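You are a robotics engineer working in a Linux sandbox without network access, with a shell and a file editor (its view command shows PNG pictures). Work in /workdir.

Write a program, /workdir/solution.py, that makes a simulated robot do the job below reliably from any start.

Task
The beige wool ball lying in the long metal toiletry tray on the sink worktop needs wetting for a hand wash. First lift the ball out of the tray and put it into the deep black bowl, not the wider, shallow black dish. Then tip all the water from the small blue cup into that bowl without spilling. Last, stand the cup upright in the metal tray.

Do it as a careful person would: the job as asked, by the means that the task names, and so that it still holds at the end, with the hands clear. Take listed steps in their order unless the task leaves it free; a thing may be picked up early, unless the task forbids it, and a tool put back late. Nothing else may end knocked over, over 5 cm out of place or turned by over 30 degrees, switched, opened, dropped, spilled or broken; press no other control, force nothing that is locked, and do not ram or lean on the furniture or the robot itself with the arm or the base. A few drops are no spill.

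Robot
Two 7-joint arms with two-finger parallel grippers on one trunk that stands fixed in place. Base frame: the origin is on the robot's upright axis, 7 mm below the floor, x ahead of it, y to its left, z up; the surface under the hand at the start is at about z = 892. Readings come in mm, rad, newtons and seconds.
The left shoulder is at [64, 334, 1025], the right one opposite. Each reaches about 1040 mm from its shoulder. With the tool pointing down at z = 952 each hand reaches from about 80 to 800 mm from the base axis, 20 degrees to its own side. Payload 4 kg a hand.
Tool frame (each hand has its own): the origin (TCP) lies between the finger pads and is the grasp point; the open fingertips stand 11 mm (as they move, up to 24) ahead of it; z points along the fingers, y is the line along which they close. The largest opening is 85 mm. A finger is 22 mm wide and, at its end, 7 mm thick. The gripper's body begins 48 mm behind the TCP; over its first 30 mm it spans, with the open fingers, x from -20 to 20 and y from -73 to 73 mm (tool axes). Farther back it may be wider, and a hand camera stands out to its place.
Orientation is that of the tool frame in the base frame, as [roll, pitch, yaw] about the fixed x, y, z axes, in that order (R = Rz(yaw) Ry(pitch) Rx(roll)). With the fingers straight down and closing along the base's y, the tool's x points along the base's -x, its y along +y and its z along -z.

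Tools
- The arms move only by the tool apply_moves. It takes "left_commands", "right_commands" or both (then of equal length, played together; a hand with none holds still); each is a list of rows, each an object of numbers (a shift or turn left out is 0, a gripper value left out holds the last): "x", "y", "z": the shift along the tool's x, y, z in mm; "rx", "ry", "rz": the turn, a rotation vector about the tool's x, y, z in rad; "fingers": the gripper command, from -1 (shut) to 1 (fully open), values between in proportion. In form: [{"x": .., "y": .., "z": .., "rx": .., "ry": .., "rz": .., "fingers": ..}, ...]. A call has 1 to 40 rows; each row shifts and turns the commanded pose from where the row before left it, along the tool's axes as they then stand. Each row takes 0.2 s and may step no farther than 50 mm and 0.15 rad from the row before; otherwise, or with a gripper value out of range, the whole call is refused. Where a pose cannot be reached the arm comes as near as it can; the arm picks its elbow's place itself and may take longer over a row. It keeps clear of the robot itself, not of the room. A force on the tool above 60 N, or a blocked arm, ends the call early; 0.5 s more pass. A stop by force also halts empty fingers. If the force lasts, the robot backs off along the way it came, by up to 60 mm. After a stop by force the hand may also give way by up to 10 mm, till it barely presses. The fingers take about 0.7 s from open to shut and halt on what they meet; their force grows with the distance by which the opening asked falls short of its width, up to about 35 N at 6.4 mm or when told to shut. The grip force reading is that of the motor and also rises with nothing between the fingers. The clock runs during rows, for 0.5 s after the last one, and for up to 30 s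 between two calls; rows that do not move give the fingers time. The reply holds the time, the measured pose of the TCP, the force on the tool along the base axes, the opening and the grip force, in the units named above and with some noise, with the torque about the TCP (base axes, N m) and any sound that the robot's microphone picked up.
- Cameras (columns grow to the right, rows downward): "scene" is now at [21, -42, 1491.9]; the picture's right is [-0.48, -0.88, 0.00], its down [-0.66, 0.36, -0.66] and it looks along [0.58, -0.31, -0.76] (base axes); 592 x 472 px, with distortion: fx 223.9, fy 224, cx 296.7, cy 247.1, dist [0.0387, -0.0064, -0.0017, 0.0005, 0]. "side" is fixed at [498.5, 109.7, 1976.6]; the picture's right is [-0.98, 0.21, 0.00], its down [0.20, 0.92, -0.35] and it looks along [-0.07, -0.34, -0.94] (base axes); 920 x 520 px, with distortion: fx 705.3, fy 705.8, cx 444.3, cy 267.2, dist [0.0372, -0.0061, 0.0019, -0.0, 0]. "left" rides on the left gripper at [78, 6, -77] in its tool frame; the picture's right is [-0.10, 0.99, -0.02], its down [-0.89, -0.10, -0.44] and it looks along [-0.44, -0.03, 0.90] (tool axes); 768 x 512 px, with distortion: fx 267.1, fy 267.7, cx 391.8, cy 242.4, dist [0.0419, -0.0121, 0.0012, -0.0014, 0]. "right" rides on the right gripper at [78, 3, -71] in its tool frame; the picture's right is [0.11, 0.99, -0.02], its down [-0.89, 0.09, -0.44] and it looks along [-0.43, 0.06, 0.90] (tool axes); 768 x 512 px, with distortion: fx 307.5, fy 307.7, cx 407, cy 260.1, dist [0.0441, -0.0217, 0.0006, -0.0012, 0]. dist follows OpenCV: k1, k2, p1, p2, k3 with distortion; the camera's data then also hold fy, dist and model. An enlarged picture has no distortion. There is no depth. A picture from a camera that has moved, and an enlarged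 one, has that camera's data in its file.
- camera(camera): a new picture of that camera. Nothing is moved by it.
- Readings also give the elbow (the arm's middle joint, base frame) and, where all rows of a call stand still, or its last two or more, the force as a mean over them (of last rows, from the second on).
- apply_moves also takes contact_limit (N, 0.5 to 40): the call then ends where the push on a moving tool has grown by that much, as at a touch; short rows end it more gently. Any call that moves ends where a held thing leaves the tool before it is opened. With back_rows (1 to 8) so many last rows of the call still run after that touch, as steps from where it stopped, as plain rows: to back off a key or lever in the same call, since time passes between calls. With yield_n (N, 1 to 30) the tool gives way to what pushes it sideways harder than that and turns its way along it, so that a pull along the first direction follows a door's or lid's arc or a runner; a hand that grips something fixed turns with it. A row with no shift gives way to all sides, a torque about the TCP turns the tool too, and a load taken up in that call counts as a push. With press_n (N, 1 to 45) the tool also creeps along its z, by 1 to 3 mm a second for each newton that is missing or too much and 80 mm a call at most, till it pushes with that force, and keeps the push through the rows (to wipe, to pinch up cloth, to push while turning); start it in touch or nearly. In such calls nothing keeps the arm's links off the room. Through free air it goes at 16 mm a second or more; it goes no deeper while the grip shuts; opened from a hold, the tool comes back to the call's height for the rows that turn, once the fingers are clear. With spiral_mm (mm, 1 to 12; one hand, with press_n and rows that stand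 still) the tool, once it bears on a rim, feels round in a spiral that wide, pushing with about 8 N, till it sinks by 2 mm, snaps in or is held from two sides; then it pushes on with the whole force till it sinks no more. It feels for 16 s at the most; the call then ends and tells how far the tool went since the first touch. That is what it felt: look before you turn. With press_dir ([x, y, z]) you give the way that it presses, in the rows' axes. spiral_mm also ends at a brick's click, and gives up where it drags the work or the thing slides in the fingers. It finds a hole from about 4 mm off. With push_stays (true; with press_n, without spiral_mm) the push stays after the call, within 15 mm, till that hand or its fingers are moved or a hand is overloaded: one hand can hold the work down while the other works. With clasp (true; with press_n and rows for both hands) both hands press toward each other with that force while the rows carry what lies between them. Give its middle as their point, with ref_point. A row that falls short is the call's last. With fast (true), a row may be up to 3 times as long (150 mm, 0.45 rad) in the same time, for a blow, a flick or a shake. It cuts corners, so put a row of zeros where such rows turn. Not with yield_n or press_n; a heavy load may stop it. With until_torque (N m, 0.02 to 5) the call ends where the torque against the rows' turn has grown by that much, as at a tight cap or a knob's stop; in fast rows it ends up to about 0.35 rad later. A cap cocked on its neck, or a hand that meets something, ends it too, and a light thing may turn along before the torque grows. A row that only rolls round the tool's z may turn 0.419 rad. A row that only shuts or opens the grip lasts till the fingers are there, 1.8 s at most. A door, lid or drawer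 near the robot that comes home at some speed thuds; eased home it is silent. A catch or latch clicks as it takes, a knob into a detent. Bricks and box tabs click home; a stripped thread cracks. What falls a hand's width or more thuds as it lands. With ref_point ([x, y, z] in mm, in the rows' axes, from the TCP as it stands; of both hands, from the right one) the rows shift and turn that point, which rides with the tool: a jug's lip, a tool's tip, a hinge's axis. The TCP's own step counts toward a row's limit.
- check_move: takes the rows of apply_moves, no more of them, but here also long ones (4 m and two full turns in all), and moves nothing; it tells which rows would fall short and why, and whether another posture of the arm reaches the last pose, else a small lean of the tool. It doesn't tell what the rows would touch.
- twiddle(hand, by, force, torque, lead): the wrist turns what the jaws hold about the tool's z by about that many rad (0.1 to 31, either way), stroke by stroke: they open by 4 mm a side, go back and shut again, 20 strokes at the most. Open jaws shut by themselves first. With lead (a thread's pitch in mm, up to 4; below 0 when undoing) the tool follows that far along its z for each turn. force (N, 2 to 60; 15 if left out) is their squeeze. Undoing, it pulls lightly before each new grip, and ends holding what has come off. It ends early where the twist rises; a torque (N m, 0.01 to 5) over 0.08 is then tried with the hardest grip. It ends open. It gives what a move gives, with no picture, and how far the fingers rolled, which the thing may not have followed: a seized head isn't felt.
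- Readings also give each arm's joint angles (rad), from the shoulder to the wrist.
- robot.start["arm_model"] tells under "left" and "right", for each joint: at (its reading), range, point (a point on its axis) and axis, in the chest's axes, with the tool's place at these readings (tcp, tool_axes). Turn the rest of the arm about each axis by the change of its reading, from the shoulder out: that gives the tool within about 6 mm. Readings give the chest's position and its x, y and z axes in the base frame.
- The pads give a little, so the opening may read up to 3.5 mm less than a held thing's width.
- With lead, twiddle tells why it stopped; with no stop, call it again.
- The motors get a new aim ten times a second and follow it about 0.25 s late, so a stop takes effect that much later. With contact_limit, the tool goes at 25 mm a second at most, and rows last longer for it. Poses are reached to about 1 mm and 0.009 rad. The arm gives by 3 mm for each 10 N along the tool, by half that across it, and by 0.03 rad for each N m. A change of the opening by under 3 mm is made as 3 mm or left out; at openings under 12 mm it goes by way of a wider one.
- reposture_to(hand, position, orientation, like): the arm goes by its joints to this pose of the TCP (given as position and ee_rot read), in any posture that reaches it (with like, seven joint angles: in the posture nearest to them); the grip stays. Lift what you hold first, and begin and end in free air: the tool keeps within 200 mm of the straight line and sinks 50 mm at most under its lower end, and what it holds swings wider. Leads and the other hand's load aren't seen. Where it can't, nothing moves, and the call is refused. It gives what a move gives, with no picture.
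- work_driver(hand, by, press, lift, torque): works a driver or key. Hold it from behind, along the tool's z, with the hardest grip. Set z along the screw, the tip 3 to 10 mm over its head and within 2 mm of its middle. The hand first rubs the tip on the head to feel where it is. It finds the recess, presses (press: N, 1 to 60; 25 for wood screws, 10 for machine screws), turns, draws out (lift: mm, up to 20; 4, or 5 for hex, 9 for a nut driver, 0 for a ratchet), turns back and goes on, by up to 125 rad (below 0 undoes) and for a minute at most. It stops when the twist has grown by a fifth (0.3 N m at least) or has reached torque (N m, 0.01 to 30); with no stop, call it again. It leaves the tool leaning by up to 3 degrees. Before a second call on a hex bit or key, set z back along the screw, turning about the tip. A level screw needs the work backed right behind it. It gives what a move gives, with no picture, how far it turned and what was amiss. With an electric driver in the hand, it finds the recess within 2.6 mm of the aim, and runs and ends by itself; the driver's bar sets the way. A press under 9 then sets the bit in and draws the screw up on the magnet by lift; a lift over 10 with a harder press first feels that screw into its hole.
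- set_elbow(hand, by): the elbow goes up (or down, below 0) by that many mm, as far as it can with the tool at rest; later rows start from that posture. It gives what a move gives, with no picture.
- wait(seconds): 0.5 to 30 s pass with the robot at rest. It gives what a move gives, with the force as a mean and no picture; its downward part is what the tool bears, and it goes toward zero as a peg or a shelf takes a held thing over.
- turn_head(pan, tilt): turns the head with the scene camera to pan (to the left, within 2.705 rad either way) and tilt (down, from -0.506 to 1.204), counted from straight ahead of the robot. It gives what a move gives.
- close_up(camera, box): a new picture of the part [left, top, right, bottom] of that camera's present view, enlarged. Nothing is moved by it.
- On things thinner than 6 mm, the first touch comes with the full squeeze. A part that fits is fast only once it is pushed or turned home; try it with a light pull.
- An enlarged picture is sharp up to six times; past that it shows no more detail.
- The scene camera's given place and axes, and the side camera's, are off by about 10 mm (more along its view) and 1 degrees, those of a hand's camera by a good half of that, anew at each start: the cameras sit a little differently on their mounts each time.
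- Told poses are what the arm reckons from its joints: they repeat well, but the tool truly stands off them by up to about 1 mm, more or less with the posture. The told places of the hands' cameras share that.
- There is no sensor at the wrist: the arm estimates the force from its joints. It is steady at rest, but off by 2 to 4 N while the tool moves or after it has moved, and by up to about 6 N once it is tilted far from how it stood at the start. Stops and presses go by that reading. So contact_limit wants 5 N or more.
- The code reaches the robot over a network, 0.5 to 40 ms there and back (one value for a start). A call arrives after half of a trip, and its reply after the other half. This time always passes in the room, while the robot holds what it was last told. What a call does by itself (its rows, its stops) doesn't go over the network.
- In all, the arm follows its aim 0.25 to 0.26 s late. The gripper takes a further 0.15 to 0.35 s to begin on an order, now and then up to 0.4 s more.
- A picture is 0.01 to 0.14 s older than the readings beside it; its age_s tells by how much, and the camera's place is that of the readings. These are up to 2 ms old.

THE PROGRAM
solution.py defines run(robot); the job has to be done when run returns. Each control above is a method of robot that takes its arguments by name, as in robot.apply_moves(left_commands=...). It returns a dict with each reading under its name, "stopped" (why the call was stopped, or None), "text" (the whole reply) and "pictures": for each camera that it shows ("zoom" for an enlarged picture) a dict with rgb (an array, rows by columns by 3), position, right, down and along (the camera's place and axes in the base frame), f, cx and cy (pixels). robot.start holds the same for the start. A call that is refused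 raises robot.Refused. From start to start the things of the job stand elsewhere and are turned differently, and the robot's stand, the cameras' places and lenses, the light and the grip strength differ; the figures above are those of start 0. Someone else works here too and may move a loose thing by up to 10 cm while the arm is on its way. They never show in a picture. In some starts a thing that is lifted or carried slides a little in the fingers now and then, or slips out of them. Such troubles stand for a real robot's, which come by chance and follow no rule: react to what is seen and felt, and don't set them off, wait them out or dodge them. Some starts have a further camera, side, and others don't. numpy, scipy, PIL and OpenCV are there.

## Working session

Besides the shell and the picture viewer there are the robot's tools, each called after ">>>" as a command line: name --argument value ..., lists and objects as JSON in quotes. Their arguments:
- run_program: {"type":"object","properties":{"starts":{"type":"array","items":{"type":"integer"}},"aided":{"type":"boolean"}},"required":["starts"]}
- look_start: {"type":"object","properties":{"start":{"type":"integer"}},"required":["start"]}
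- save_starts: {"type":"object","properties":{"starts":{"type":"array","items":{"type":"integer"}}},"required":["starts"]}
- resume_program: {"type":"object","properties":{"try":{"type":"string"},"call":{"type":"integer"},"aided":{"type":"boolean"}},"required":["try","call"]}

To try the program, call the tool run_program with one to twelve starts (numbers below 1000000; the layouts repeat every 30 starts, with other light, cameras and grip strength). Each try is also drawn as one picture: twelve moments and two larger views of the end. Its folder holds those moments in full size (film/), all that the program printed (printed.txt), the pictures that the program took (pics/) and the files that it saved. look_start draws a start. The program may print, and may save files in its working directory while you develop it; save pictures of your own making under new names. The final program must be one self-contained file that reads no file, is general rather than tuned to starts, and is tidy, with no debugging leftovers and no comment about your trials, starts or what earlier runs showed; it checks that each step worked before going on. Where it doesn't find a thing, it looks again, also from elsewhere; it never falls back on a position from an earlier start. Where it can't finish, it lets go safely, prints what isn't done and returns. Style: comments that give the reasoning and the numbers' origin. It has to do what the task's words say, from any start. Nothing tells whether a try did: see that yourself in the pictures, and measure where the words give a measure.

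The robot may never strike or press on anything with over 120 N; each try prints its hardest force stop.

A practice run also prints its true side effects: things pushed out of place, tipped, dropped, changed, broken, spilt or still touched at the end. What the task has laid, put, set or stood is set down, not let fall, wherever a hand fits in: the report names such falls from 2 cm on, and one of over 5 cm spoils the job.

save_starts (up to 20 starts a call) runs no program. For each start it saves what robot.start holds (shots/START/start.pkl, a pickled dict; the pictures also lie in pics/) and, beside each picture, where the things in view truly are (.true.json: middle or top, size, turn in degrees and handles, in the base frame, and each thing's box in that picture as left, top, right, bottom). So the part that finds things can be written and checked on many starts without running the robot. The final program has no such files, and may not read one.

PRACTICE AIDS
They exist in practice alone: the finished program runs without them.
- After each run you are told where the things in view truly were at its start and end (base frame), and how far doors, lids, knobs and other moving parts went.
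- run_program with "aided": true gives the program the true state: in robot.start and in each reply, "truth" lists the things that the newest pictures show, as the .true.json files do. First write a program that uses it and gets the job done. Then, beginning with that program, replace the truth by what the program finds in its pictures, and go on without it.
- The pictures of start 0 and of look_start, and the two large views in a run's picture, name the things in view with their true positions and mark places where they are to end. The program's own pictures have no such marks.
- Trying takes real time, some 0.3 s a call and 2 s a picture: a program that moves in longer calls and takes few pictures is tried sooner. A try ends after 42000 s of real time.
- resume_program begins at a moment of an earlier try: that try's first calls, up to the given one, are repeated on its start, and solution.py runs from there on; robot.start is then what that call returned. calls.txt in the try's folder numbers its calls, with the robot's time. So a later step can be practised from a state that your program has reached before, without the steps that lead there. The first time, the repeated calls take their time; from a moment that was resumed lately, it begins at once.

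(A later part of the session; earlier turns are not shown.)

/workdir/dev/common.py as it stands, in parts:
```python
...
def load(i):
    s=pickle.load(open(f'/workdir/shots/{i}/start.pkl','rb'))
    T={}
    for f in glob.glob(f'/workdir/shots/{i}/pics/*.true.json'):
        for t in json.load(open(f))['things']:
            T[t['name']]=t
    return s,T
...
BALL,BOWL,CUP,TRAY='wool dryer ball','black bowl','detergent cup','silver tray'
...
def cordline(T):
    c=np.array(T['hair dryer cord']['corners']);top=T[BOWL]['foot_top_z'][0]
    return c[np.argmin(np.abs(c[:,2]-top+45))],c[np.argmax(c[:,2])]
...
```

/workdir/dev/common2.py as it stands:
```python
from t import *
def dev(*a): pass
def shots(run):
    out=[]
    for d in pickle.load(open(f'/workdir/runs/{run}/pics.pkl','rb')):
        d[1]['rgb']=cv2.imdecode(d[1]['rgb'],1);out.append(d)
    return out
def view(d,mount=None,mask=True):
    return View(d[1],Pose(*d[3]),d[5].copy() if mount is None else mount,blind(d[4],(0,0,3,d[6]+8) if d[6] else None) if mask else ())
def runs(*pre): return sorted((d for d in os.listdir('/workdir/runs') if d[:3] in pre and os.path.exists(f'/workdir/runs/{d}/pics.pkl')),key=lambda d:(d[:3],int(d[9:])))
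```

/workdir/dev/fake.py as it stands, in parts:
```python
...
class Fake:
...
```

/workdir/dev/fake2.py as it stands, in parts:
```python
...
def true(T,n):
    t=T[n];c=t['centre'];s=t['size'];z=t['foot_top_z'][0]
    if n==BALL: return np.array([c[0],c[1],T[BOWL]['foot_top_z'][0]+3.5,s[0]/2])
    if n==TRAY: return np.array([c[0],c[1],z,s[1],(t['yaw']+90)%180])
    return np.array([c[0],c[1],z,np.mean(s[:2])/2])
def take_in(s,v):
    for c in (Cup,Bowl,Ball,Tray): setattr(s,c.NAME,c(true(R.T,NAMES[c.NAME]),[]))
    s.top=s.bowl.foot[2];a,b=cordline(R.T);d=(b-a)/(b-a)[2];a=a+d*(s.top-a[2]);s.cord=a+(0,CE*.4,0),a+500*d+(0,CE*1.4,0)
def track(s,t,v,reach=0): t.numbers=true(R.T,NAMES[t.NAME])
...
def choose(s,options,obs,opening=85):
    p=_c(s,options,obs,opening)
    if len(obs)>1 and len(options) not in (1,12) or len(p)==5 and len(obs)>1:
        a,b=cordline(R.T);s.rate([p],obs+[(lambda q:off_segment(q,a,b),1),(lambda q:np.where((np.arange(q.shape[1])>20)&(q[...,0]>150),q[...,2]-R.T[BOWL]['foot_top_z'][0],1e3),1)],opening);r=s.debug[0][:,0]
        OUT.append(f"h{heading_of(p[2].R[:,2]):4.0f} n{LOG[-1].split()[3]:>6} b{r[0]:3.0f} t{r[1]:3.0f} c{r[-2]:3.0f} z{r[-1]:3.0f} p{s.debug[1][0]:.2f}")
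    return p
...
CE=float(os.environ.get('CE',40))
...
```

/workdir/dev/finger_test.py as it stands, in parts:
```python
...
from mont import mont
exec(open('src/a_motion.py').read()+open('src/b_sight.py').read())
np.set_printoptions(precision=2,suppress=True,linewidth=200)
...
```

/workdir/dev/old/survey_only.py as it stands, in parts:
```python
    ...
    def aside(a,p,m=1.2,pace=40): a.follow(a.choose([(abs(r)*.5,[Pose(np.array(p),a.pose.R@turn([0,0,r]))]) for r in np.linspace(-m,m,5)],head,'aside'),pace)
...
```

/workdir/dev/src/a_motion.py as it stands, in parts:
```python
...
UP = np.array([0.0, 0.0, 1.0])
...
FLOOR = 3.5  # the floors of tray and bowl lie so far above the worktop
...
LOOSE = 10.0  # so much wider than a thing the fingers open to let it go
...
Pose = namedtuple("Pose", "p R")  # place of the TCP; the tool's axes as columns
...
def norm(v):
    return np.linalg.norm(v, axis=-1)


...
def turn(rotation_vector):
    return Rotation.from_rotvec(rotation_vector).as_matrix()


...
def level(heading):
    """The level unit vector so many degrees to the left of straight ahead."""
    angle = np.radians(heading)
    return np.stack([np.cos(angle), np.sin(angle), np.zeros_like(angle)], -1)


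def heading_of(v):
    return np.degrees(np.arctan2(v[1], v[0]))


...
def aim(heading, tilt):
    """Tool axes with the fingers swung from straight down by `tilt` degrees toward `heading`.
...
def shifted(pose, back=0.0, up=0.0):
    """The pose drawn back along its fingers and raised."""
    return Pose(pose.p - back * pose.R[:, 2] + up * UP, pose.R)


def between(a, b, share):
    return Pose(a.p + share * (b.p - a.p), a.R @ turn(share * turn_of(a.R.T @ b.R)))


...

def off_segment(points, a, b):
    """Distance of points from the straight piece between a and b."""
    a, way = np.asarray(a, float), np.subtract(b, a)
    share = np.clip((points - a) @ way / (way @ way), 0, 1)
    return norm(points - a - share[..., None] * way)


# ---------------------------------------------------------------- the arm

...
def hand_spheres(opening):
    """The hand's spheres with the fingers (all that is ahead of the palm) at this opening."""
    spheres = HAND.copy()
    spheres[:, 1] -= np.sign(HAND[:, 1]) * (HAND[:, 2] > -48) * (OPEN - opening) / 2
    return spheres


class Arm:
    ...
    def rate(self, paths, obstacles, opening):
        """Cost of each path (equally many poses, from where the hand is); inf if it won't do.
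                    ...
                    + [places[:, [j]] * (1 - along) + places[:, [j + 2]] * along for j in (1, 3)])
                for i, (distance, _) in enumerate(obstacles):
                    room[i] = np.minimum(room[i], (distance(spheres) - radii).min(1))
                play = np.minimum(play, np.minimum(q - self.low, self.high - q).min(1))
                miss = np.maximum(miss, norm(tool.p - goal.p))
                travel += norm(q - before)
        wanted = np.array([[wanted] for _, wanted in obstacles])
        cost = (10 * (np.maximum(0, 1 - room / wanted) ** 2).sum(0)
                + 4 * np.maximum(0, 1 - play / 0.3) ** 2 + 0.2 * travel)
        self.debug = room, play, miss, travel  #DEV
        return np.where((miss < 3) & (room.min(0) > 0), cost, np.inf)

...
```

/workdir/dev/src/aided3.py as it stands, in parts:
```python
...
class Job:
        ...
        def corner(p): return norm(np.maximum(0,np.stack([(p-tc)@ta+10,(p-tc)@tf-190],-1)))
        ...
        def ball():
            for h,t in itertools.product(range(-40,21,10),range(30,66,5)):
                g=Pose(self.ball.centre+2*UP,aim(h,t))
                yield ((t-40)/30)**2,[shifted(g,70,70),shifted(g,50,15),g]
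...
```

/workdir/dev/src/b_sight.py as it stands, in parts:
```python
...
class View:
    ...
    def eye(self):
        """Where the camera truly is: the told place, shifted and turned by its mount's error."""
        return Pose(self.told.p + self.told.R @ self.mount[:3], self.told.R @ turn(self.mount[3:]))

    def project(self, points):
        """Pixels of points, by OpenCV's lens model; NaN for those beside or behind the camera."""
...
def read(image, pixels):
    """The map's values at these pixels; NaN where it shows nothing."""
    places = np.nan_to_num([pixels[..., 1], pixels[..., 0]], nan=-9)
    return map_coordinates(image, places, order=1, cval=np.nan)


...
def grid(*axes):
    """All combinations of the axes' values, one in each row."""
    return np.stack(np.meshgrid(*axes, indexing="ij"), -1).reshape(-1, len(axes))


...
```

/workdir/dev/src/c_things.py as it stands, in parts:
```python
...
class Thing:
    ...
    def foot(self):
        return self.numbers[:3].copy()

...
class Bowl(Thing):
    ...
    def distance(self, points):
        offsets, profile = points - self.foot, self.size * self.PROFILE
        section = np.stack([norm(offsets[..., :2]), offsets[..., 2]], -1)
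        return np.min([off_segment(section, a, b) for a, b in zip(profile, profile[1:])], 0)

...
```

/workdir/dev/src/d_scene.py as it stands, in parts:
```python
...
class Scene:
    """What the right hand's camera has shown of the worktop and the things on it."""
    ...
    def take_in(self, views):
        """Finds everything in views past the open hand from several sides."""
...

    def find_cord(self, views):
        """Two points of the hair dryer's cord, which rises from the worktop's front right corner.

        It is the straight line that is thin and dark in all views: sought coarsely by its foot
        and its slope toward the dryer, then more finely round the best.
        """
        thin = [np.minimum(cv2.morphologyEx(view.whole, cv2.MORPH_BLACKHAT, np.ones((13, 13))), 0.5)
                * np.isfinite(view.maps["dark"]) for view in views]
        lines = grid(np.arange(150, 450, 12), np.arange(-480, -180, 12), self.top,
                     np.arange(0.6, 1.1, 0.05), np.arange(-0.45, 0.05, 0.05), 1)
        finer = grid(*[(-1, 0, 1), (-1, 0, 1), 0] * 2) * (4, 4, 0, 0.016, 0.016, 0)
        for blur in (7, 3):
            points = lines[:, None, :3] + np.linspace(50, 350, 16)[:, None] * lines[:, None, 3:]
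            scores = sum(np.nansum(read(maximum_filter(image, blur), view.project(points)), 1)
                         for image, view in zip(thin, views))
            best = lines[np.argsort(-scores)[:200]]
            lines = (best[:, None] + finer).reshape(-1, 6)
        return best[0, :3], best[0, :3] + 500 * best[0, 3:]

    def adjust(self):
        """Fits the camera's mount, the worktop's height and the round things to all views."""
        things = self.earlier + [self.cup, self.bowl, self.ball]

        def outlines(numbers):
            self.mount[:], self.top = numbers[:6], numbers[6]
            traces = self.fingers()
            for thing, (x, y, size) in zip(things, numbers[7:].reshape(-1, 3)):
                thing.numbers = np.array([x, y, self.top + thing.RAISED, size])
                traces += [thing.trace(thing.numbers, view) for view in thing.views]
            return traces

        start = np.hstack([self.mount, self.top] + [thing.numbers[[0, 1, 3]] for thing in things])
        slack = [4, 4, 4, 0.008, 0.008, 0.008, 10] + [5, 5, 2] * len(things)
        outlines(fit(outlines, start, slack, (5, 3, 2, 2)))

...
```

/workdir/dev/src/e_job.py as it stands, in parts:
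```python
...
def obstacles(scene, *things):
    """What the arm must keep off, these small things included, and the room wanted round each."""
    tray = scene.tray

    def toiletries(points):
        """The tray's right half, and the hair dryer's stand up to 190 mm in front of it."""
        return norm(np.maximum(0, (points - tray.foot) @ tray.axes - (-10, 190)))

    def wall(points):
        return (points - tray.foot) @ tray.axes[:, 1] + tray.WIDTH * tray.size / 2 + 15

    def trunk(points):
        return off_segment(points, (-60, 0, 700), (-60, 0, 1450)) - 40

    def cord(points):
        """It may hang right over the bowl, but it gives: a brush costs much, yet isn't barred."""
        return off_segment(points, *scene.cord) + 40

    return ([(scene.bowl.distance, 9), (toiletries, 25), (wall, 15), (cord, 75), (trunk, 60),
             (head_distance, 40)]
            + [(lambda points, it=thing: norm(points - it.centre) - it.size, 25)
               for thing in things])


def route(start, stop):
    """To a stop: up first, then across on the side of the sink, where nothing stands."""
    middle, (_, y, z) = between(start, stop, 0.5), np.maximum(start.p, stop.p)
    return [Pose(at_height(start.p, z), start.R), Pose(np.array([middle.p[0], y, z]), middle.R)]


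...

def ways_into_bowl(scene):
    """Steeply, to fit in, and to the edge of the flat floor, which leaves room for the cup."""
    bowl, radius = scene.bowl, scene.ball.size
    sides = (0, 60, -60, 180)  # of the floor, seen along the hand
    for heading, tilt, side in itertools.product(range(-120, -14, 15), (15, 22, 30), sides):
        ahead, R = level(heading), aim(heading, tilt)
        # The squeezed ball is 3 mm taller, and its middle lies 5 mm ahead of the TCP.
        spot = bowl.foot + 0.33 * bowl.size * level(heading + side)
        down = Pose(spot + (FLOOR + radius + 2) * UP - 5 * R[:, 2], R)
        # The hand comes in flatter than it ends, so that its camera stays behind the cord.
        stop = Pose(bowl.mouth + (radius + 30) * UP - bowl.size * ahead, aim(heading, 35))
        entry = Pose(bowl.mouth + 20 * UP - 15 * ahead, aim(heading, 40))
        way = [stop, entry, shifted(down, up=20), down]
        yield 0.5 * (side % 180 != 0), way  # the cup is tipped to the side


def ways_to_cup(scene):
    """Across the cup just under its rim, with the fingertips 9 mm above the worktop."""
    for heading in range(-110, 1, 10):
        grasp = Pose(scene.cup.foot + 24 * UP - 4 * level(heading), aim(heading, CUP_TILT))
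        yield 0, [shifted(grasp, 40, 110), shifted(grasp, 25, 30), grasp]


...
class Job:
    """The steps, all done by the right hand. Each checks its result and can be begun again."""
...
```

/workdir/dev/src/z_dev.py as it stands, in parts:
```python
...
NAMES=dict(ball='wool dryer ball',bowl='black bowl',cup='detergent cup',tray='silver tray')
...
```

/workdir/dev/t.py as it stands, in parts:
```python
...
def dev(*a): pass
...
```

View /workdir/dev/z.png

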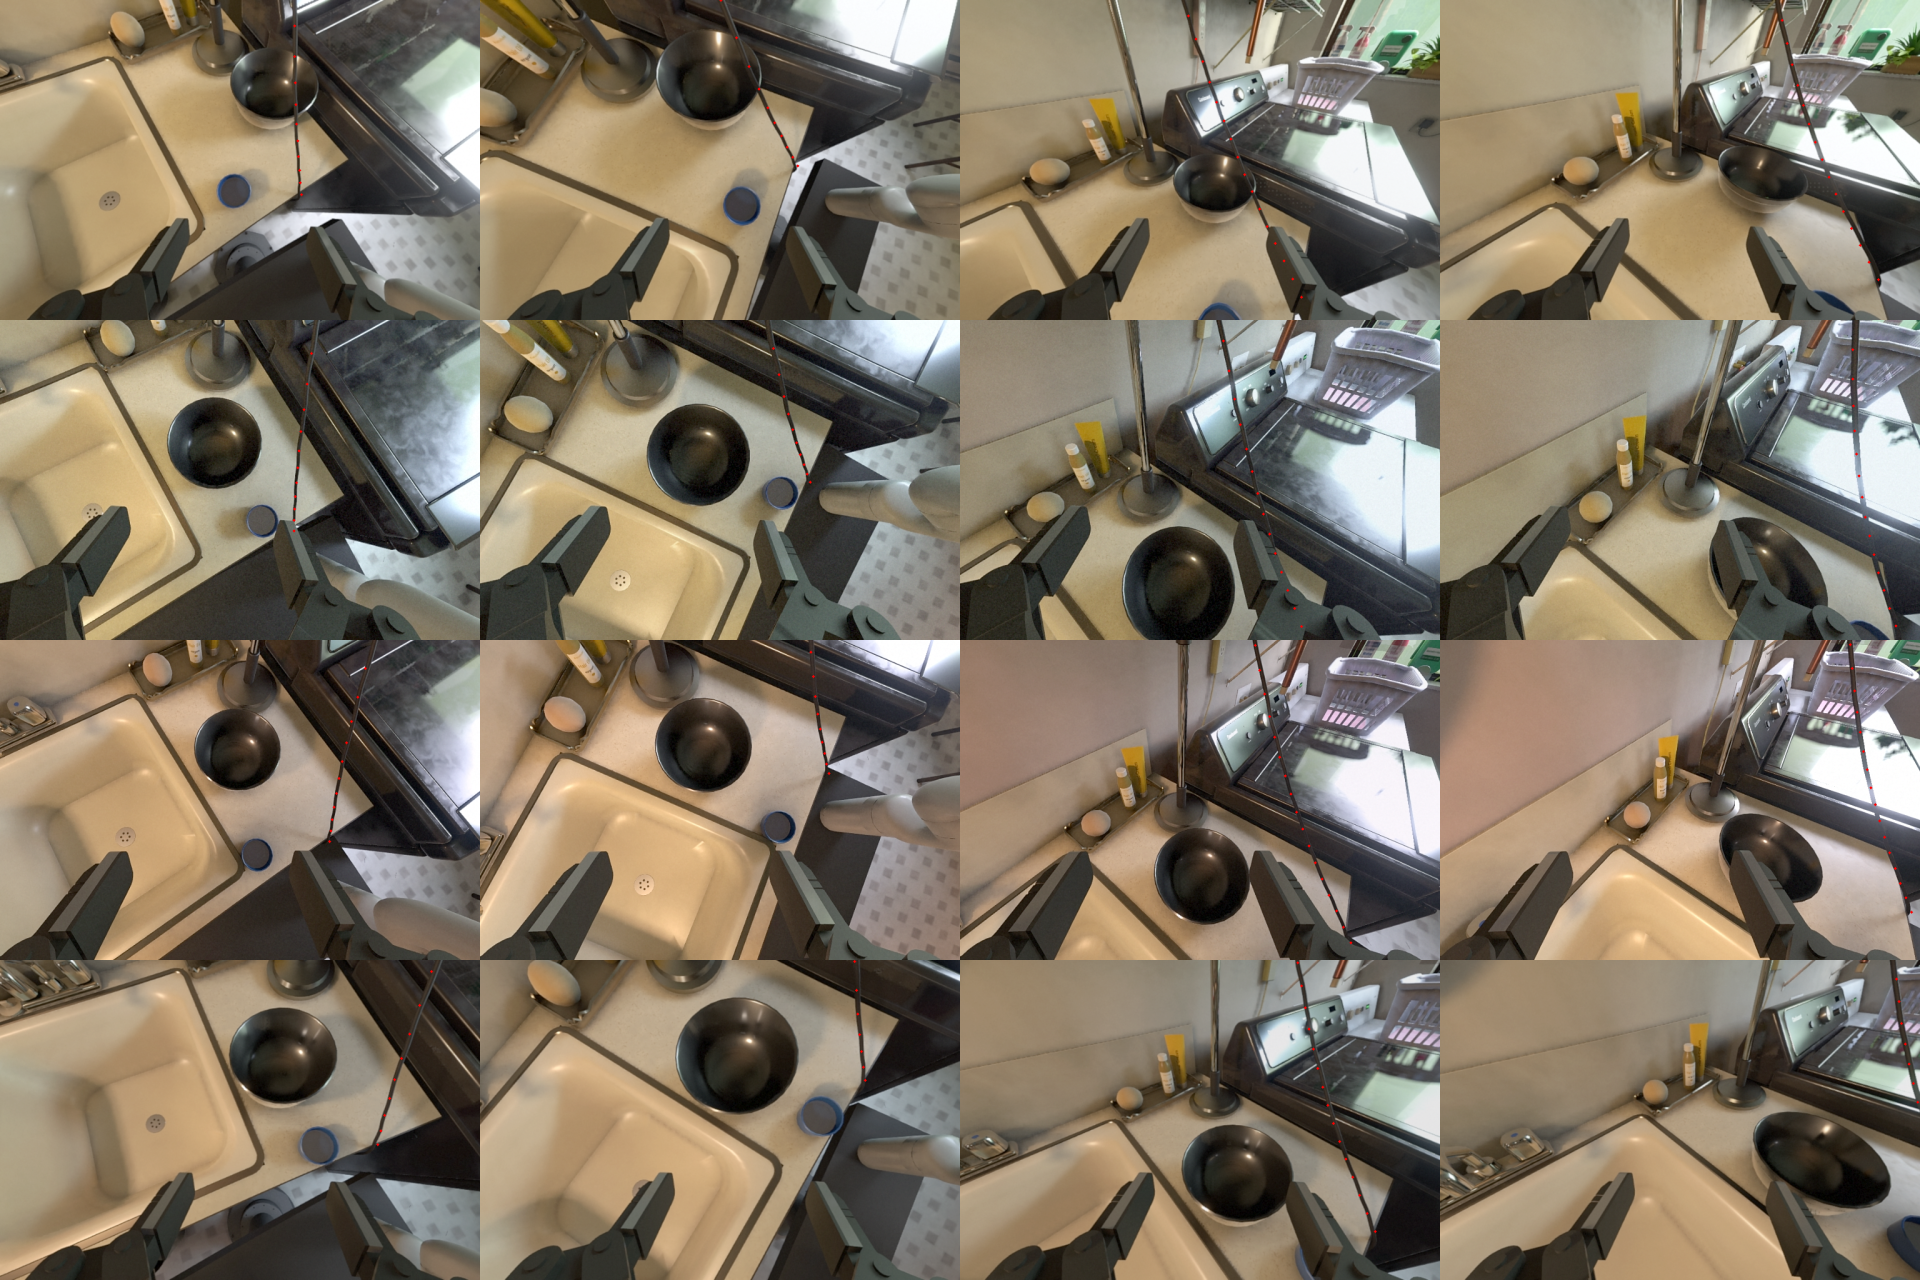

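```bash
cd /workdir/dev && python3 - <<'E'
import re
def sub(f,a,b):
    s=open(f).read();assert s.count(a)==1,(f,a,s.count(a));open(f,'w').write(s.replace(a,b))
s=open('src/a_motion.py').read()
i=s.index('def off_segment');j=s.index('# ---------------------------------------------------------------- the arm')
s=s[:i]+'''def off_line(points, corners):
    """Distance of points from the line that runs straight from corner to corner."""
    distances = []
    for start, way in zip(corners, np.diff(corners, axis=0)):
        share = np.clip((points - start) @ way / (way @ way), 0, 1)
        distances.append(norm(points - start - share[..., None] * way))
    return np.min(distances, 0)


'''+s[j:]
open('src/a_motion.py','w').write(s)
sub('src/c_things.py','''        offsets, profile = points - self.foot, self.size * self.PROFILE
''','''        offsets = points - self.foot
''')
sub('src/c_things.py','''np.min([off_segment(section, a, b) for a, b in zip(profile, profile[1:])], 0)''','off_line(section, self.size * self.PROFILE)')
sub('src/e_job.py','off_segment(points, (-60, 0, 700), (-60, 0, 1450))','off_line(points, [(-60, 0, 700), (-60, 0, 1450)])')
sub('src/e_job.py','off_segment(points, *scene.cord)','off_line(points, scene.cord)')
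s=open('src/d_scene.py').read()
i=s.index('    def find_cord');j=s.index('    def adjust')
s=s[:i]+'''    def find_cord(self, views):
        """Points of the hair dryer's cord, which rises from the worktop's front right corner.

        It is the sagging line that is thin and dark in all views, sought coarsely and then ever
        more finely round the best ones. Its numbers are its x and y at 200 mm above the worktop,
        their change over the next 200 mm, and its bend.
        """
        def points(lines, heights):
            powers = (heights[:, None] / 200 - 1) ** np.arange(3)
            return powers @ lines.reshape(-1, 3, 2) @ np.eye(2, 3) + (self.top + heights[:, None]) * UP

        thin = [np.minimum(cv2.morphologyEx(view.whole, cv2.MORPH_BLACKHAT, np.ones((13, 13))), 0.5)
                * np.isfinite(view.maps["dark"]) for view in views]
        lines = grid(range(300, 640, 12), range(-520, -200, 12), range(140, 200, 12),
                     range(-80, 10, 12), -18, 0)
        for blur, step in ((7, 4), (3, 2), (3, 2), (1, 1), (1, 0)):  # in pixels and in mm
            along = points(lines, np.linspace(30, 400, 24))
            scores = sum(np.nansum(read(maximum_filter(image, blur), view.project(along)), 1)
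                         for image, view in zip(thin, views))
            best = lines[np.argsort(-scores)[:50]]
            lines = (best[:, None] + step * grid(*[(-1, 0, 1)] * 5, 0)).reshape(-1, 6)
        dev("cord", best[0], scores.max())  #DEV
        return points(best, np.linspace(0, 500, 6))[0]

'''+s[j:]
open('src/d_scene.py','w').write(s)
open('common.py','a').write('''
def cordcurve(T):
    a,b=cordline(T);z=T[BOWL]['foot_top_z'][0]+np.arange(0,501,100)[:,None]
    return a+(z-a[2])*(b-a)/(b-a)[2]+np.array([[-30,-5,11,17,14,2]]).T*(1,0,0)
''')
sub('fake2.py','a,b=cordline(R.T);d=(b-a)/(b-a)[2];a=a+d*(s.top-a[2]);s.cord=a+(0,CE*.4,0),a+500*d+(0,CE*1.4,0)','s.cord=cordcurve(R.T)+(0,CE,0)')
sub('fake2.py','a,b=cordline(R.T);s.rate([p],obs+[(lambda q:off_segment(q,a,b),1)','s.rate([p],obs+[(lambda q:off_line(q,cordcurve(R.T)),1)')
sub('fake2.py',"'CE',40","'CE',0")
E
cat > c2.py <<'E'
from common2 import *
import t
for run in runs('023','024'):
    t.dev=lambda *a:a[0]=='cord' and print(run[9:].ljust(3),*a,end=' ')
    D=shots(run);S=Scene();V=[view(d,S.mount) for d in D[:6]];t0=time.time();S.take_in(V);d=S.cord-cordcurve(D[3][2])
    print('dx',d[:,0].round(),'dy',d[:,1].round(),'%.1fs'%(time.time()-t0))
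E
python3 c2.py; nproc
```

```text
0   cord [ 394 -387  168  -46  -19    0] 31.135254 dx [ 0. -1. -2. -2. -4. -5.] dy [2. 2. 2. 2. 2. 1.] 5.5s
6   cord [ 514 -307  179  -25  -25    0] 29.08601 dx [-12.  -5.  -2.  -1.  -4. -10.] dy [ 5.  4.  3.  2.  1. -1.] 5.6s
43  cord [ 412 -320  176  -33  -21    0] 25.569054 dx [-2.  0.  2.  2.  1. -1.] dy [  5.   2.  -1.  -4.  -7. -10.] 4.8s
44  cord [ 396 -410  176  -38  -23    0] 25.698862 dx [-5. -0.  2.  3.  1. -3.] dy [ 6.  3.  0. -2. -5. -7.] 5.0s
46  cord [ 460 -436  169  -54  -25    0] 20.258663 dx [ -5.   1.   2.   1.  -3. -11.] dy [ 5.  3.  1. -2. -4. -6.] 5.1s
47  cord [ 391 -396  168  -54  -19    0] 25.401604 dx [2. 2. 1. 1. 1. 0.] dy [ 3.  1. -2. -4. -7. -9.] 5.1s
49  cord [ 410 -357  173  -36  -19    0] 29.006947 dx [-3. -3. -4. -3. -4. -5.] dy [9. 8. 6. 4. 2. 1.] 5.0s
61  cord [ 409 -396  169  -53  -19    0] 30.758247 dx [ 0.  0. -0. -0. -1. -2.] dy [ 8.  5.  2. -1. -4. -7.] 5.0s
65  cord [ 414 -386  166  -33  -20    0] 16.641867 dx [ 7.  5.  2. -0. -4. -9.] dy [-7. -4. -1.  2.  5.  8.] 4.9s
70  cord [ 376 -387  165  -47  -21    0] 22.715973 dx [ 4.  4.  2. -0. -4. -9.] dy [1. 1. 1. 2. 2. 3.] 5.3s
72  cord [ 413 -403  171  -37  -21    0] 19.263649 dx [ 3.  5.  5.  4.  2. -2.] dy [-3. -3. -3. -3. -4. -4.] 5.2s
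75  cord [ 412 -377  169  -48  -18    0] 28.916248 dx [-2. -3. -4. -3. -3. -3.] dy [ 3.  2.  1. -0. -2. -3.] 6.2s
78  cord [ 454 -415  173  -51  -27    0] 17.91315 dx [ -9.  -1.   2.   1.  -4. -13.] dy [  9.   5.   0.  -4.  -8. -12.] 5.5s
93  cord [ 476 -377  179  -28  -26    0] 21.177835 dx [-14.  -6.  -2.  -1.  -4. -12.] dy [11. 10.  8.  7.  6.  4.] 6.1s
2
```

```bash
cd /workdir/dev && cat > d1.py <<'E'
from fake2 import *
import fake2
class Stop(Exception):pass
def ways(scene,opts):
    bowl, radius = scene.bowl, scene.ball.size
    for heading,tilt,side,roll,eh,eb,et in opts:
        spin=turn(np.radians(roll)*UP)
        ahead, R = level(heading), aim(heading, tilt)@spin
        spot = bowl.foot + 0.33 * bowl.size * level(heading + side)
        down = Pose(spot + (FLOOR + radius + 2) * UP - 5 * R[:, 2], R)
        stop = Pose(bowl.mouth + (radius + 30) * UP - bowl.size * ahead, aim(heading, 35))
        entry = Pose(bowl.mouth + eh * UP - eb * ahead, aim(heading, et)@spin)
        yield [stop, entry, shifted(down, up=20), down]
_ap=Job.approach
def ap(s,thing,w,pace=40):
    if thing is not s.scene.bowl: return _ap(s,thing,w,pace)
    sc,arm=s.scene,s.arm
    opts=list(itertools.product(range(-120,-44,15),(15,22,30,36),(0,30,60),(0,-20,-40,-60),(20,),(15,),(40,)))
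    obs=obstacles(sc);obs[3]=(lambda p:off_line(p,sc.cord),1)
    arm.rate([route(arm.pose,w[0])+w for w in ways(sc,opts)],obs,2*sc.ball.size+LOOSE)
    room,play,miss,travel=arm.debug
    ok=(miss<3)&(room[0]>4)&(play>.12)&(room[[1,2,4,5]].min(0)>8)
    for roll in (0,-20,-40,-60):
        m=np.where(ok&(np.array(opts)[:,3]==roll),room[3],-99)
        print('   ',' | '.join(f'{opts[k][:4]} c{m[k]:.0f} b{room[0,k]:.0f} p{play[k]:.2f}' for k in np.argsort(-m)[:3]))
    raise Stop
Job.approach=ap
for i in map(int,sys.argv[1:]):
    fake2.R=R=Fake(g,i);fake2.OUT=[];print(i)
    try: run(R)
    except Stop: pass
E
for i in 1 3 6 10 12 15 18; do (OMP_NUM_THREADS=1 python3 d1.py $i > /tmp/d1_$i.txt 2>&1 &) ; done; sleep 45; cat /tmp/d1_*.txt
```

```text
1
    (-75, 36, 0, 0) c0 b9 p0.44 | (-60, 36, 0, 0) c-2 b9 p0.32 | (-90, 36, 0, 0) c-2 b9 p0.57
    (-105, 36, 0, -20) c18 b9 p0.52 | (-90, 36, 0, -20) c15 b9 p0.57 | (-120, 36, 0, -20) c13 b9 p0.36
    (-120, 36, 0, -40) c20 b5 p0.36 | (-105, 36, 0, -40) c16 b5 p0.52 | (-90, 36, 0, -40) c11 b5 p0.57
    (-105, 22, 30, -60) c14 b6 p0.52 | (-120, 22, 30, -60) c14 b6 p0.36 | (-90, 22, 30, -60) c13 b6 p0.63
10
    (-60, 36, 0, 0) c16 b7 p0.22 | (-75, 36, 0, 0) c11 b7 p0.34 | (-60, 30, 0, 0) c9 b9 p0.25
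    (-90, 36, 0, -20) c26 b7 p0.46 | (-105, 36, 0, -20) c22 b7 p0.56 | (-90, 30, 0, -20) c21 b7 p0.45
    (-120, 36, 0, -40) c33 b4 p0.43 | (-105, 36, 0, -40) c25 b4 p0.56 | (-120, 30, 0, -40) c22 b6 p0.43
    (-75, 22, 30, -60) c23 b6 p0.42 | (-60, 22, 30, -60) c23 b6 p0.28 | (-90, 22, 30, -60) c22 b6 p0.49
12
    (-120, 36, 0, 0) c-8 b12 p0.15 | (-105, 36, 0, 0) c-9 b12 p0.32 | (-90, 36, 0, 0) c-10 b12 p0.47
    (-120, 36, 0, -20) c-3 b11 p0.15 | (-105, 30, 30, -20) c-4 b4 p0.32 | (-90, 30, 30, -20) c-5 b4 p0.47
    (-105, 30, 30, -40) c12 b6 p0.32 | (-120, 30, 30, -40) c11 b6 p0.15 | (-105, 36, 0, -40) c10 b7 p0.32
    (-120, 30, 30, -60) c18 b5 p0.15 | (-105, 30, 30, -60) c13 b5 p0.32 | (-120, 30, 0, -60) c12 b5 p0.15
15
    (-60, 36, 0, 0) c14 b8 p0.33 | (-60, 30, 0, 0) c12 b10 p0.36 | (-45, 36, 0, 0) c8 b8 p0.21
    (-90, 36, 0, -20) c24 b8 p0.58 | (-90, 30, 0, -20) c19 b8 p0.57 | (-75, 36, 0, -20) c17 b8 p0.46
    (-120, 36, 0, -40) c30 b5 p0.34 | (-120, 30, 0, -40) c25 b6 p0.34 | (-105, 36, 0, -40) c23 b5 p0.49
    (-60, 22, 30, -60) c22 b6 p0.40 | (-75, 22, 30, -60) c21 b6 p0.54 | (-60, 15, 30, -60) c20 b5 p0.40
18
    (-75, 36, 0, 0) c12 b13 p0.47 | (-90, 36, 0, 0) c9 b13 p0.31 | (-60, 36, 0, 0) c6 b13 p0.60
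    (-90, 36, 0, -20) c23 b12 p0.31 | (-75, 30, 30, -20) c22 b5 p0.47 | (-75, 36, 0, -20) c20 b12 p0.47
    (-90, 30, 30, -40) c27 b8 p0.31 | (-90, 22, 30, -40) c23 b10 p0.31 | (-90, 36, 0, -40) c22 b8 p0.31
    (-90, 30, 30, -60) c27 b6 p0.31 | (-90, 15, 60, -60) c27 b5 p0.31 | (-90, 22, 30, -60) c25 b8 p0.31
3
    (-105, 36, 0, 0) c-5 b12 p0.17 | (-75, 22, 0, 0) c-9 b11 p0.53 | (-60, 30, 0, 0) c-11 b12 p0.53
    (-105, 36, 0, -20) c4 b11 p0.17 | (-90, 36, 0, -20) c0 b11 p0.40 | (-105, 22, 30, -20) c-1 b5 p0.17
    (-105, 30, 30, -40) c22 b5 p0.17 | (-105, 36, 0, -40) c21 b7 p0.17 | (-105, 30, 0, -40) c14 b9 p0.17
    (-105, 30, 30, -60) c23 b5 p0.17 | (-105, 30, 0, -60) c20 b5 p0.17 | (-90, 30, 30, -60) c15 b5 p0.40
6
    (-90, 22, 0, 0) c-10 b12 p0.14 | (-75, 30, 0, 0) c-11 b12 p0.40 | (-75, 22, 0, 0) c-14 b12 p0.40
    (-90, 30, 30, -20) c-2 b5 p0.14 | (-90, 36, 0, -20) c-5 b12 p0.14 | (-75, 30, 30, -20) c-6 b5 p0.40
    (-90, 30, 30, -40) c8 b7 p0.14 | (-90, 36, 0, -40) c7 b7 p0.14 | (-90, 30, 0, -40) c6 b9 p0.14
    (-90, 30, 30, -60) c9 b6 p0.14 | (-90, 30, 0, -60) c9 b6 p0.14 | (-90, 22, 30, -60) c1 b7 p0.14
```

```bash
cd /workdir/dev && cat > d2.py <<'E'
from fake2 import *
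def hand_room(path,sc,opening):
    H=hand_spheres(opening);P=[between(a,b,s) for a,b in zip(path,path[1:]) for s in np.linspace(0,1,5)]
    S=np.array([p.p+H[:,:3]@p.R.T for p in P]);c=off_line(S,sc.cord)-H[:,3]
    k=np.unravel_index(c.argmin(),c.shape)
    return c.min(),(sc.bowl.distance(S)-H[:,3]).min(),(sc.bowl.distance(np.array([p.p+5*p.R[:,2] for p in P[:8]]))-sc.ball.size).min(),k
def way(scene,heading,tilt,side,roll,eh,eb,et,el):
    bowl, radius = scene.bowl, scene.ball.size
    spin=turn(np.radians(roll)*UP)
    ahead, R = level(heading), aim(heading, tilt)@spin
    spot = bowl.foot + 0.33 * bowl.size * level(heading + side)
    down = Pose(spot + (FLOOR + radius + 2) * UP - 5 * R[:, 2], R)
    stop = Pose(bowl.mouth + (radius + 30) * UP - bowl.size * ahead, aim(heading, 35)@spin)
    entry = Pose(bowl.mouth + eh * UP - eb * ahead+el*level(heading+90), aim(heading, et)@spin)
    return [stop, entry, shifted(down, up=UPP), down]
UPP=20
def scene(i):
    _,T=load(i);s=Scene()
    for c in (Cup,Bowl,Ball,Tray): setattr(s,c.NAME,c(true(T,NAMES[c.NAME]),[]))
    s.top=s.bowl.foot[2];s.cord=cordcurve(T);return s
if __name__=='__main__':
  for i,hs in ((1,(-105,-120)),(3,(-90,-105)),(6,(-90,)),(12,(-105,))):
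    sc=scene(i);print(i,'bowl',sc.bowl.numbers,'cord at bowl x',[np.interp(sc.bowl.foot[0],sc.cord[:,0],sc.cord[:,k])-sc.bowl.foot[k] for k in (1,2)])
    res=[(o,hand_room(way(sc,*o),sc,2*sc.ball.size+LOOSE)) for o in itertools.product(hs,(30,36),(0,30),(-30,-45),(5,20),(15,30),(40,50),(0,15))]
    res=[r for r in res if r[1][1]>4 and r[1][2]>8];res.sort(key=lambda r:-r[1][0])
    for o,r in res[:7]: print('   ',o,np.round(r[:3]),tuple(map(int,r[3])))
E
python3 d2.py
```

```text
1 bowl [ 443.   -380.    871.     89.25] cord at bowl x [np.float64(-27.748631817323997), np.float64(242.33817701453108)]
    (-120, 36, 0, -45, 20, 15, 40, 0) [19.  4. 19.] (9, 14)
    (-120, 36, 0, -45, 20, 15, 40, 15) [19.  4. 19.] (9, 14)
    (-105, 36, 0, -30, 5, 15, 40, 0) [19.  6. 15.] (9, 19)
    (-105, 36, 0, -30, 20, 15, 40, 0) [19.  9. 19.] (9, 19)
    (-105, 36, 0, -30, 20, 15, 40, 15) [19.  9. 19.] (9, 19)
    (-105, 36, 0, -30, 20, 15, 50, 0) [19.  9. 19.] (9, 19)
    (-105, 36, 0, -30, 20, 15, 50, 15) [19.  6. 19.] (9, 19)
3 bowl [ 539. -401.  949.   96.] cord at bowl x [np.float64(6.354640756839672), np.float64(273.90479843177354)]
    (-105, 30, 30, -45, 20, 15, 40, 15) [30.  5. 19.] (6, 15)
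    (-105, 30, 30, -45, 20, 15, 50, 0) [29.  4. 19.] (7, 15)
    (-105, 30, 30, -45, 20, 30, 40, 0) [28.  4. 16.] (7, 15)
    (-105, 36, 0, -45, 20, 15, 40, 15) [26.  5. 19.] (7, 15)
    (-105, 36, 0, -45, 20, 15, 50, 0) [26.  4. 19.] (8, 15)
    (-105, 36, 0, -45, 20, 30, 40, 0) [25.  4. 16.] (7, 15)
    (-105, 30, 30, -45, 20, 15, 40, 0) [23.  6. 19.] (4, 14)
6 bowl [ 575.   -333.    974.     98.25] cord at bowl x [np.float64(15.171541174030267), np.float64(271.5619166148101)]
    (-90, 30, 30, -45, 20, 15, 40, 15) [17.  6. 18.] (4, 15)
    (-90, 36, 0, -45, 20, 15, 40, 15) [16.  6. 18.] (6, 15)
    (-90, 30, 30, -45, 20, 15, 50, 0) [15.  5. 19.] (4, 14)
    (-90, 36, 0, -45, 20, 15, 50, 0) [14.  5. 19.] (6, 15)
    (-90, 30, 30, -30, 20, 15, 50, 15) [14.  6. 19.] (8, 19)
    (-90, 30, 30, -45, 20, 30, 40, 0) [14.  4. 16.] (6, 15)
    (-90, 30, 30, -30, 20, 30, 40, 15) [13.  5. 15.] (8, 19)
12 bowl [ 452. -407.  945.   97.] cord at bowl x [np.float64(-2.522945981780083), np.float64(253.2333946366707)]
    (-105, 30, 30, -45, 20, 15, 50, 0) [19.  5. 19.] (8, 15)
    (-105, 30, 30, -45, 20, 30, 40, 0) [18.  4. 16.] (7, 15)
    (-105, 30, 30, -45, 20, 15, 40, 15) [18.  5. 18.] (7, 15)
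    (-105, 36, 0, -45, 20, 15, 40, 15) [14.  5. 18.] (8, 15)
    (-105, 30, 30, -45, 20, 15, 40, 0) [13.  7. 18.] (7, 15)
    (-105, 36, 0, -45, 20, 15, 50, 0) [13.  5. 19.] (8, 15)
    (-105, 36, 0, -45, 20, 30, 40, 0) [13.  5. 16.] (8, 15)
```

```bash
cd /workdir/dev && cat > ed.py <<'E'
def sub(f,a,b):
    f=f if '.' in f else f'src/{f}.py'
    s=open(f).read();assert s.count(a)==1,(f,a,s.count(a));open(f,'w').write(s.replace(a,b))
def block(f,a,z,b):
    f=f if '.' in f else f'src/{f}.py'
    s=open(f).read();i=s.index(a);j=s.index(z,i);open(f,'w').write(s[:i]+b+s[j:])
E
python3 - <<'E'
from ed import *
sub('e_job','''        """It may hang right over the bowl, but it gives: a brush costs much, yet isn't barred."""
        return off_line(points, scene.cord) + 40
''','''        """It may hang right over the bowl. It gives to a brush, but must not get round a part."""
        return off_line(points, scene.cord) + 18  # a little less than the radius of such a part
''')
sub('e_job','(cord, 75)','(cord, 48)')
sub('a_motion','4 * np.maximum(0, 1 - play / 0.3) ** 2','8 * np.maximum(0, 1 - play / 0.25) ** 2')
block('e_job','def ways_into_bowl','def ways_to_cup','''def ways_into_bowl(scene):
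    """Steeply, to fit in, and to the edge of the flat floor, which leaves room for the cup."""
    bowl, radius = scene.bowl, scene.ball.size
    for heading, tilt, side, roll in itertools.product(
            range(-120, -14, 15), (22, 30, 36), (0, 30, 180), (0, 20, 40)):
        # A roll takes the camera toward the wall, where the cord hangs higher.
        ahead, rolled = level(heading), turn(-np.radians(roll) * UP)
        R = aim(heading, tilt) @ rolled
        # The squeezed ball is 3 mm taller, and its middle lies 5 mm ahead of the TCP.
        spot = bowl.foot + 0.33 * bowl.size * level(heading + side)
        down = Pose(spot + (FLOOR + radius + 2) * UP - 5 * R[:, 2], R)
        # The hand comes in flatter than it ends, so that it ducks under the cord.
        stop = Pose(bowl.mouth + (radius + 30) * UP - bowl.size * ahead, aim(heading, 35))
        entry = Pose(bowl.mouth + 20 * (UP - level(heading - roll)), aim(heading, 42) @ rolled)
        # Straight ahead or behind is the best side for the ball, since the cup is tipped aside.
        yield 0.5 * (side % 180 != 0) + roll / 100, [stop, entry, shifted(down, up=20), down]


''')
sub('fake2.py','''p{s.debug[1][0]:.2f}")''','''p{s.debug[1][0]:.2f}"+(str(INFO[round(heading_of(p[2].R[:,2]))]) if len(p)>20 else ''))''')
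sub('fake2.py',"if len(obs)>1 and len(options) not in (1,12) or len(p)==5 and len(obs)>1:","if len(obs)>1 and len(p) in (5,6,29):")
E
export OMP_NUM_THREADS=1; (python3 fake2.py 1 3 6 10 12 15 18 0 2 4 > /tmp/a.txt 2>&1 & python3 fake2.py 5 7 8 9 11 13 14 16 17 19 > /tmp/b.txt 2>&1; wait); cat /tmp/a.txt /tmp/b.txt
```

```text
  1 h -30 n 59/96 b206 t 46 c170 z122 p0.78 | h-105 n107/216 b  9 t 65 c 18 z134 p0.52 | h -90 n  9/12 b 58 t 80 c 83 z 77 p0.15 | h -75 n   5/7 b  5 t 44 c 18 z 52 p0.20[-7. 31. 25.] | h -40 n  9/13 b 71 t 35 c119 z 81 p0.50
  3 h -20 n 32/96 b184 t 30 c146 z 97 p0.53 | h -90 n91/216 b  9 t 53 c 16 z114 p0.40 | h -60 n  9/12 b 51 t101 c 52 z 77 p0.26 | h -60 n   5/7 b 11 t 59 c  0 z 92 p0.48[-13.  29.  29.] | h -25 n 10/13 b 71 t 35 c 74 z 81 p0.57
  6 h   0 n 20/96 b124 t 39 c 98 z 64 p0.43 | h -75 n64/216 b  7 t 48 c  7 z 88 p0.40 | h -50 n  8/12 b 49 t145 c 46 z 77 p0.28 | h -75 n   4/7 b  7 t 67 c  4 z 70 p0.21[ 1. 33. 13.] | h -15 n  6/13 b 71 t 34 c 97 z 59 p0.20
 10 h -40 n 63/96 b177 t 27 c158 z121 p0.72 | h -90 n88/216 b  7 t 59 c 26 z133 p0.46 | h-110 n  7/12 b 35 t116 c 69 z 77 p0.09 | h -60 n   5/7 b  6 t 44 c 29 z 50 p0.13[-7. 28. 26.] | h -40 n  8/13 b 63 t 33 c114 z 81 p0.47
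 12 h -20 n 48/96 b174 t 48 c123 z116 p0.91 | h-105 n119/216 b  7 t 67 c 10 z134 p0.32 | h -50 n  8/12 b 50 t104 c 63 z 77 p0.22 | h -60 n   6/7 b  8 t 88 c -1 z 94 p0.31[-18.  29.  36.] | h -30 n 10/13 b 69 t 36 c 79 z 81 p0.49
 15 h -30 n 53/96 b181 t 33 c183 z122 p0.79 | h -90 n96/216 b  8 t 59 c 24 z134 p0.58 | h -70 n  9/12 b 59 t132 c110 z 77 p0.32 | h -75 n   5/7 b  5 t 53 c 32 z 48 p0.37[-3. 30. 18.] | h -40 n  8/13 b 68 t 34 c148 z 81 p0.44
 18 h -10 n 29/96 b128 t 42 c114 z 73 p0.60 | h -90 n133/216 b 12 t 50 c 23 z 91 p0.31 | h -40 n  7/12 b 50 t161 c102 z 77 p0.25 | h -60 n   5/7 b 12 t100 c 21 z 98 p0.38[-13.  30.  30.] | h -30 n  9/13 b 62 t 37 c111 z 66 p0.44
  0 h -30 n 57/96 b170 t 46 c146 z123 p0.79 | h -75 n136/216 b 10 t 71 c 93 z135 p0.53 | h -70 n  4/12 b 16 t226 c 46 z 77 p0.14 | h -30 n   5/7 b  6 t139 c 64 z 77 p0.22[-15.  27.  33.] | h -35 n  8/13 b 43 t 34 c145 z 81 p0.33
  2 h -20 n 25/96 b 91 t 28 c117 z 90 p0.42 | h -60 n90/216 b 12 t 48 c130 z107 p0.42 | h -50 n  8/12 b 51 t184 c167 z 77 p0.33 | h -15 n   4/7 b 11 t 71 c102 z 94 p0.40[-19.  28.  34.] | h -20 n  8/13 b 43 t 30 c114 z 81 p0.39
  4 h -40 n 58/96 b134 t 28 c146 z122 p0.71 | h -75 n120/216 b  9 t 58 c104 z134 p0.60 | h -80 n  9/12 b 47 t183 c145 z 77 p0.23 | h -75 n   5/7 b  7 t 66 c131 z 52 p0.24[ 1. 31. 12.] | h -40 n  8/13 b 52 t 35 c145 z 81 p0.30
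  5 h -30 n 51/96 b107 t 34 c149 z123 p0.78 | h -75 n119/216 b 11 t 59 c112 z135 p0.51 | h -80 n  9/12 b 32 t157 c111 z 77 p0.26 | h -30 n   5/7 b  6 t 60 c110 z 80 p0.35[-16.  27.  33.] | h -30 n  9/13 b 43 t 33 c146 z 81 p0.36
  7 h -20 n 57/96 b107 t 47 c200 z122 p0.86 | h -75 n98/216 b 10 t 57 c 96 z140 p0.55 | h -90 n  9/12 b 55 t146 c 96 z 77 p0.26 | h -30 n   5/7 b  8 t 59 c105 z 71 p0.31[-9. 35. 24.] | h -25 n  9/13 b 43 t 32 c155 z 81 p0.43
  8 h -10 n 23/96 b 84 t 26 c101 z 77 p0.49 | h -45 n76/216 b 13 t 42 c131 z 93 p0.49 | h -40 n  8/12 b 49 t203 c105 z 77 p0.31 | h -15 n   4/7 b 10 t 79 c106 z 96 p0.40[-13.  28.  27.] | h -15 n  8/13 b 43 t 32 c110 z 75 p0.57
  9 h -20 n 28/96 b 89 t 25 c 80 z 70 p0.65 | h -60 n95/216 b 14 t 36 c 98 z 85 p0.40 | h -50 n  8/12 b 50 t208 c118 z 77 p0.26 | h -15 n   4/7 b  8 t 86 c 89 z 99 p0.34[-20.  29.  36.] | h -25 n  8/13 b 43 t 29 c 82 z 69 p0.40
 11 h -30 n 54/96 b 98 t 25 c169 z122 p0.79 | h -75 n112/216 b  9 t 49 c107 z134 p0.65 | h -80 n  9/12 b 58 t150 c155 z 77 p0.23 | h -30 n   5/7 b  9 t 59 c102 z 73 p0.21[-8. 35. 24.] | h -35 n  7/13 b 43 t 32 c131 z 81 p0.22
 13 h -20 n 53/96 b138 t 26 c157 z123 p0.87 | h -60 n119/216 b 10 t 49 c 78 z135 p0.64 | h -80 n  8/12 b 34 t177 c 44 z 77 p0.26 | h -15 n   5/7 b 11 t 85 c 61 z 87 p0.14[-17.  26.  32.] | h -20 n 10/13 b 43 t 31 c 98 z 81 p0.16
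 14 h -30 n 61/96 b107 t 38 c155 z123 p0.80 | h -75 n136/216 b 10 t 58 c109 z135 p0.62 | h -90 n  9/12 b 57 t149 c155 z 77 p0.20 | h -30 n   5/7 b  6 t 55 c119 z 77 p0.23[-16.  27.  33.] | h -30 n  9/13 b 43 t 33 c151 z 81 p0.24
 16 h -20 n 32/96 b122 t 48 c135 z 89 p0.59 | h -75 n114/216 b 13 t 64 c109 z107 p0.37 | h -60 n  7/12 b 49 t254 c 85 z 77 p0.27 | h -30 n   5/7 b  8 t156 c 97 z 96 p0.36[-18.  29.  36.] | h -30 n  9/13 b 43 t 36 c148 z 81 p0.43
 17 h -30 n 60/96 b102 t 40 c143 z123 p0.79 | h -75 n136/216 b 11 t 65 c113 z135 p0.57 | h -90 n  8/12 b 34 t169 c 77 z 77 p0.27 | h -30 n   6/7 b  6 t 68 c 80 z 80 p0.28[-16.  27.  33.] | h -35 n  9/13 b 43 t 35 c136 z 81 p0.29
 19 h -20 n 60/96 b133 t 44 c174 z122 p0.87 | h -75 n112/216 b 10 t 67 c 67 z140 p0.61 | h -80 n  5/12 b 15 t161 c 40 z 77 p0.21 | h -30 n   5/7 b  8 t 89 c 52 z 70 p0.21[-8. 35. 24.] | h -30 n 10/13 b 43 t 33 c137 z 81 p0.29
```

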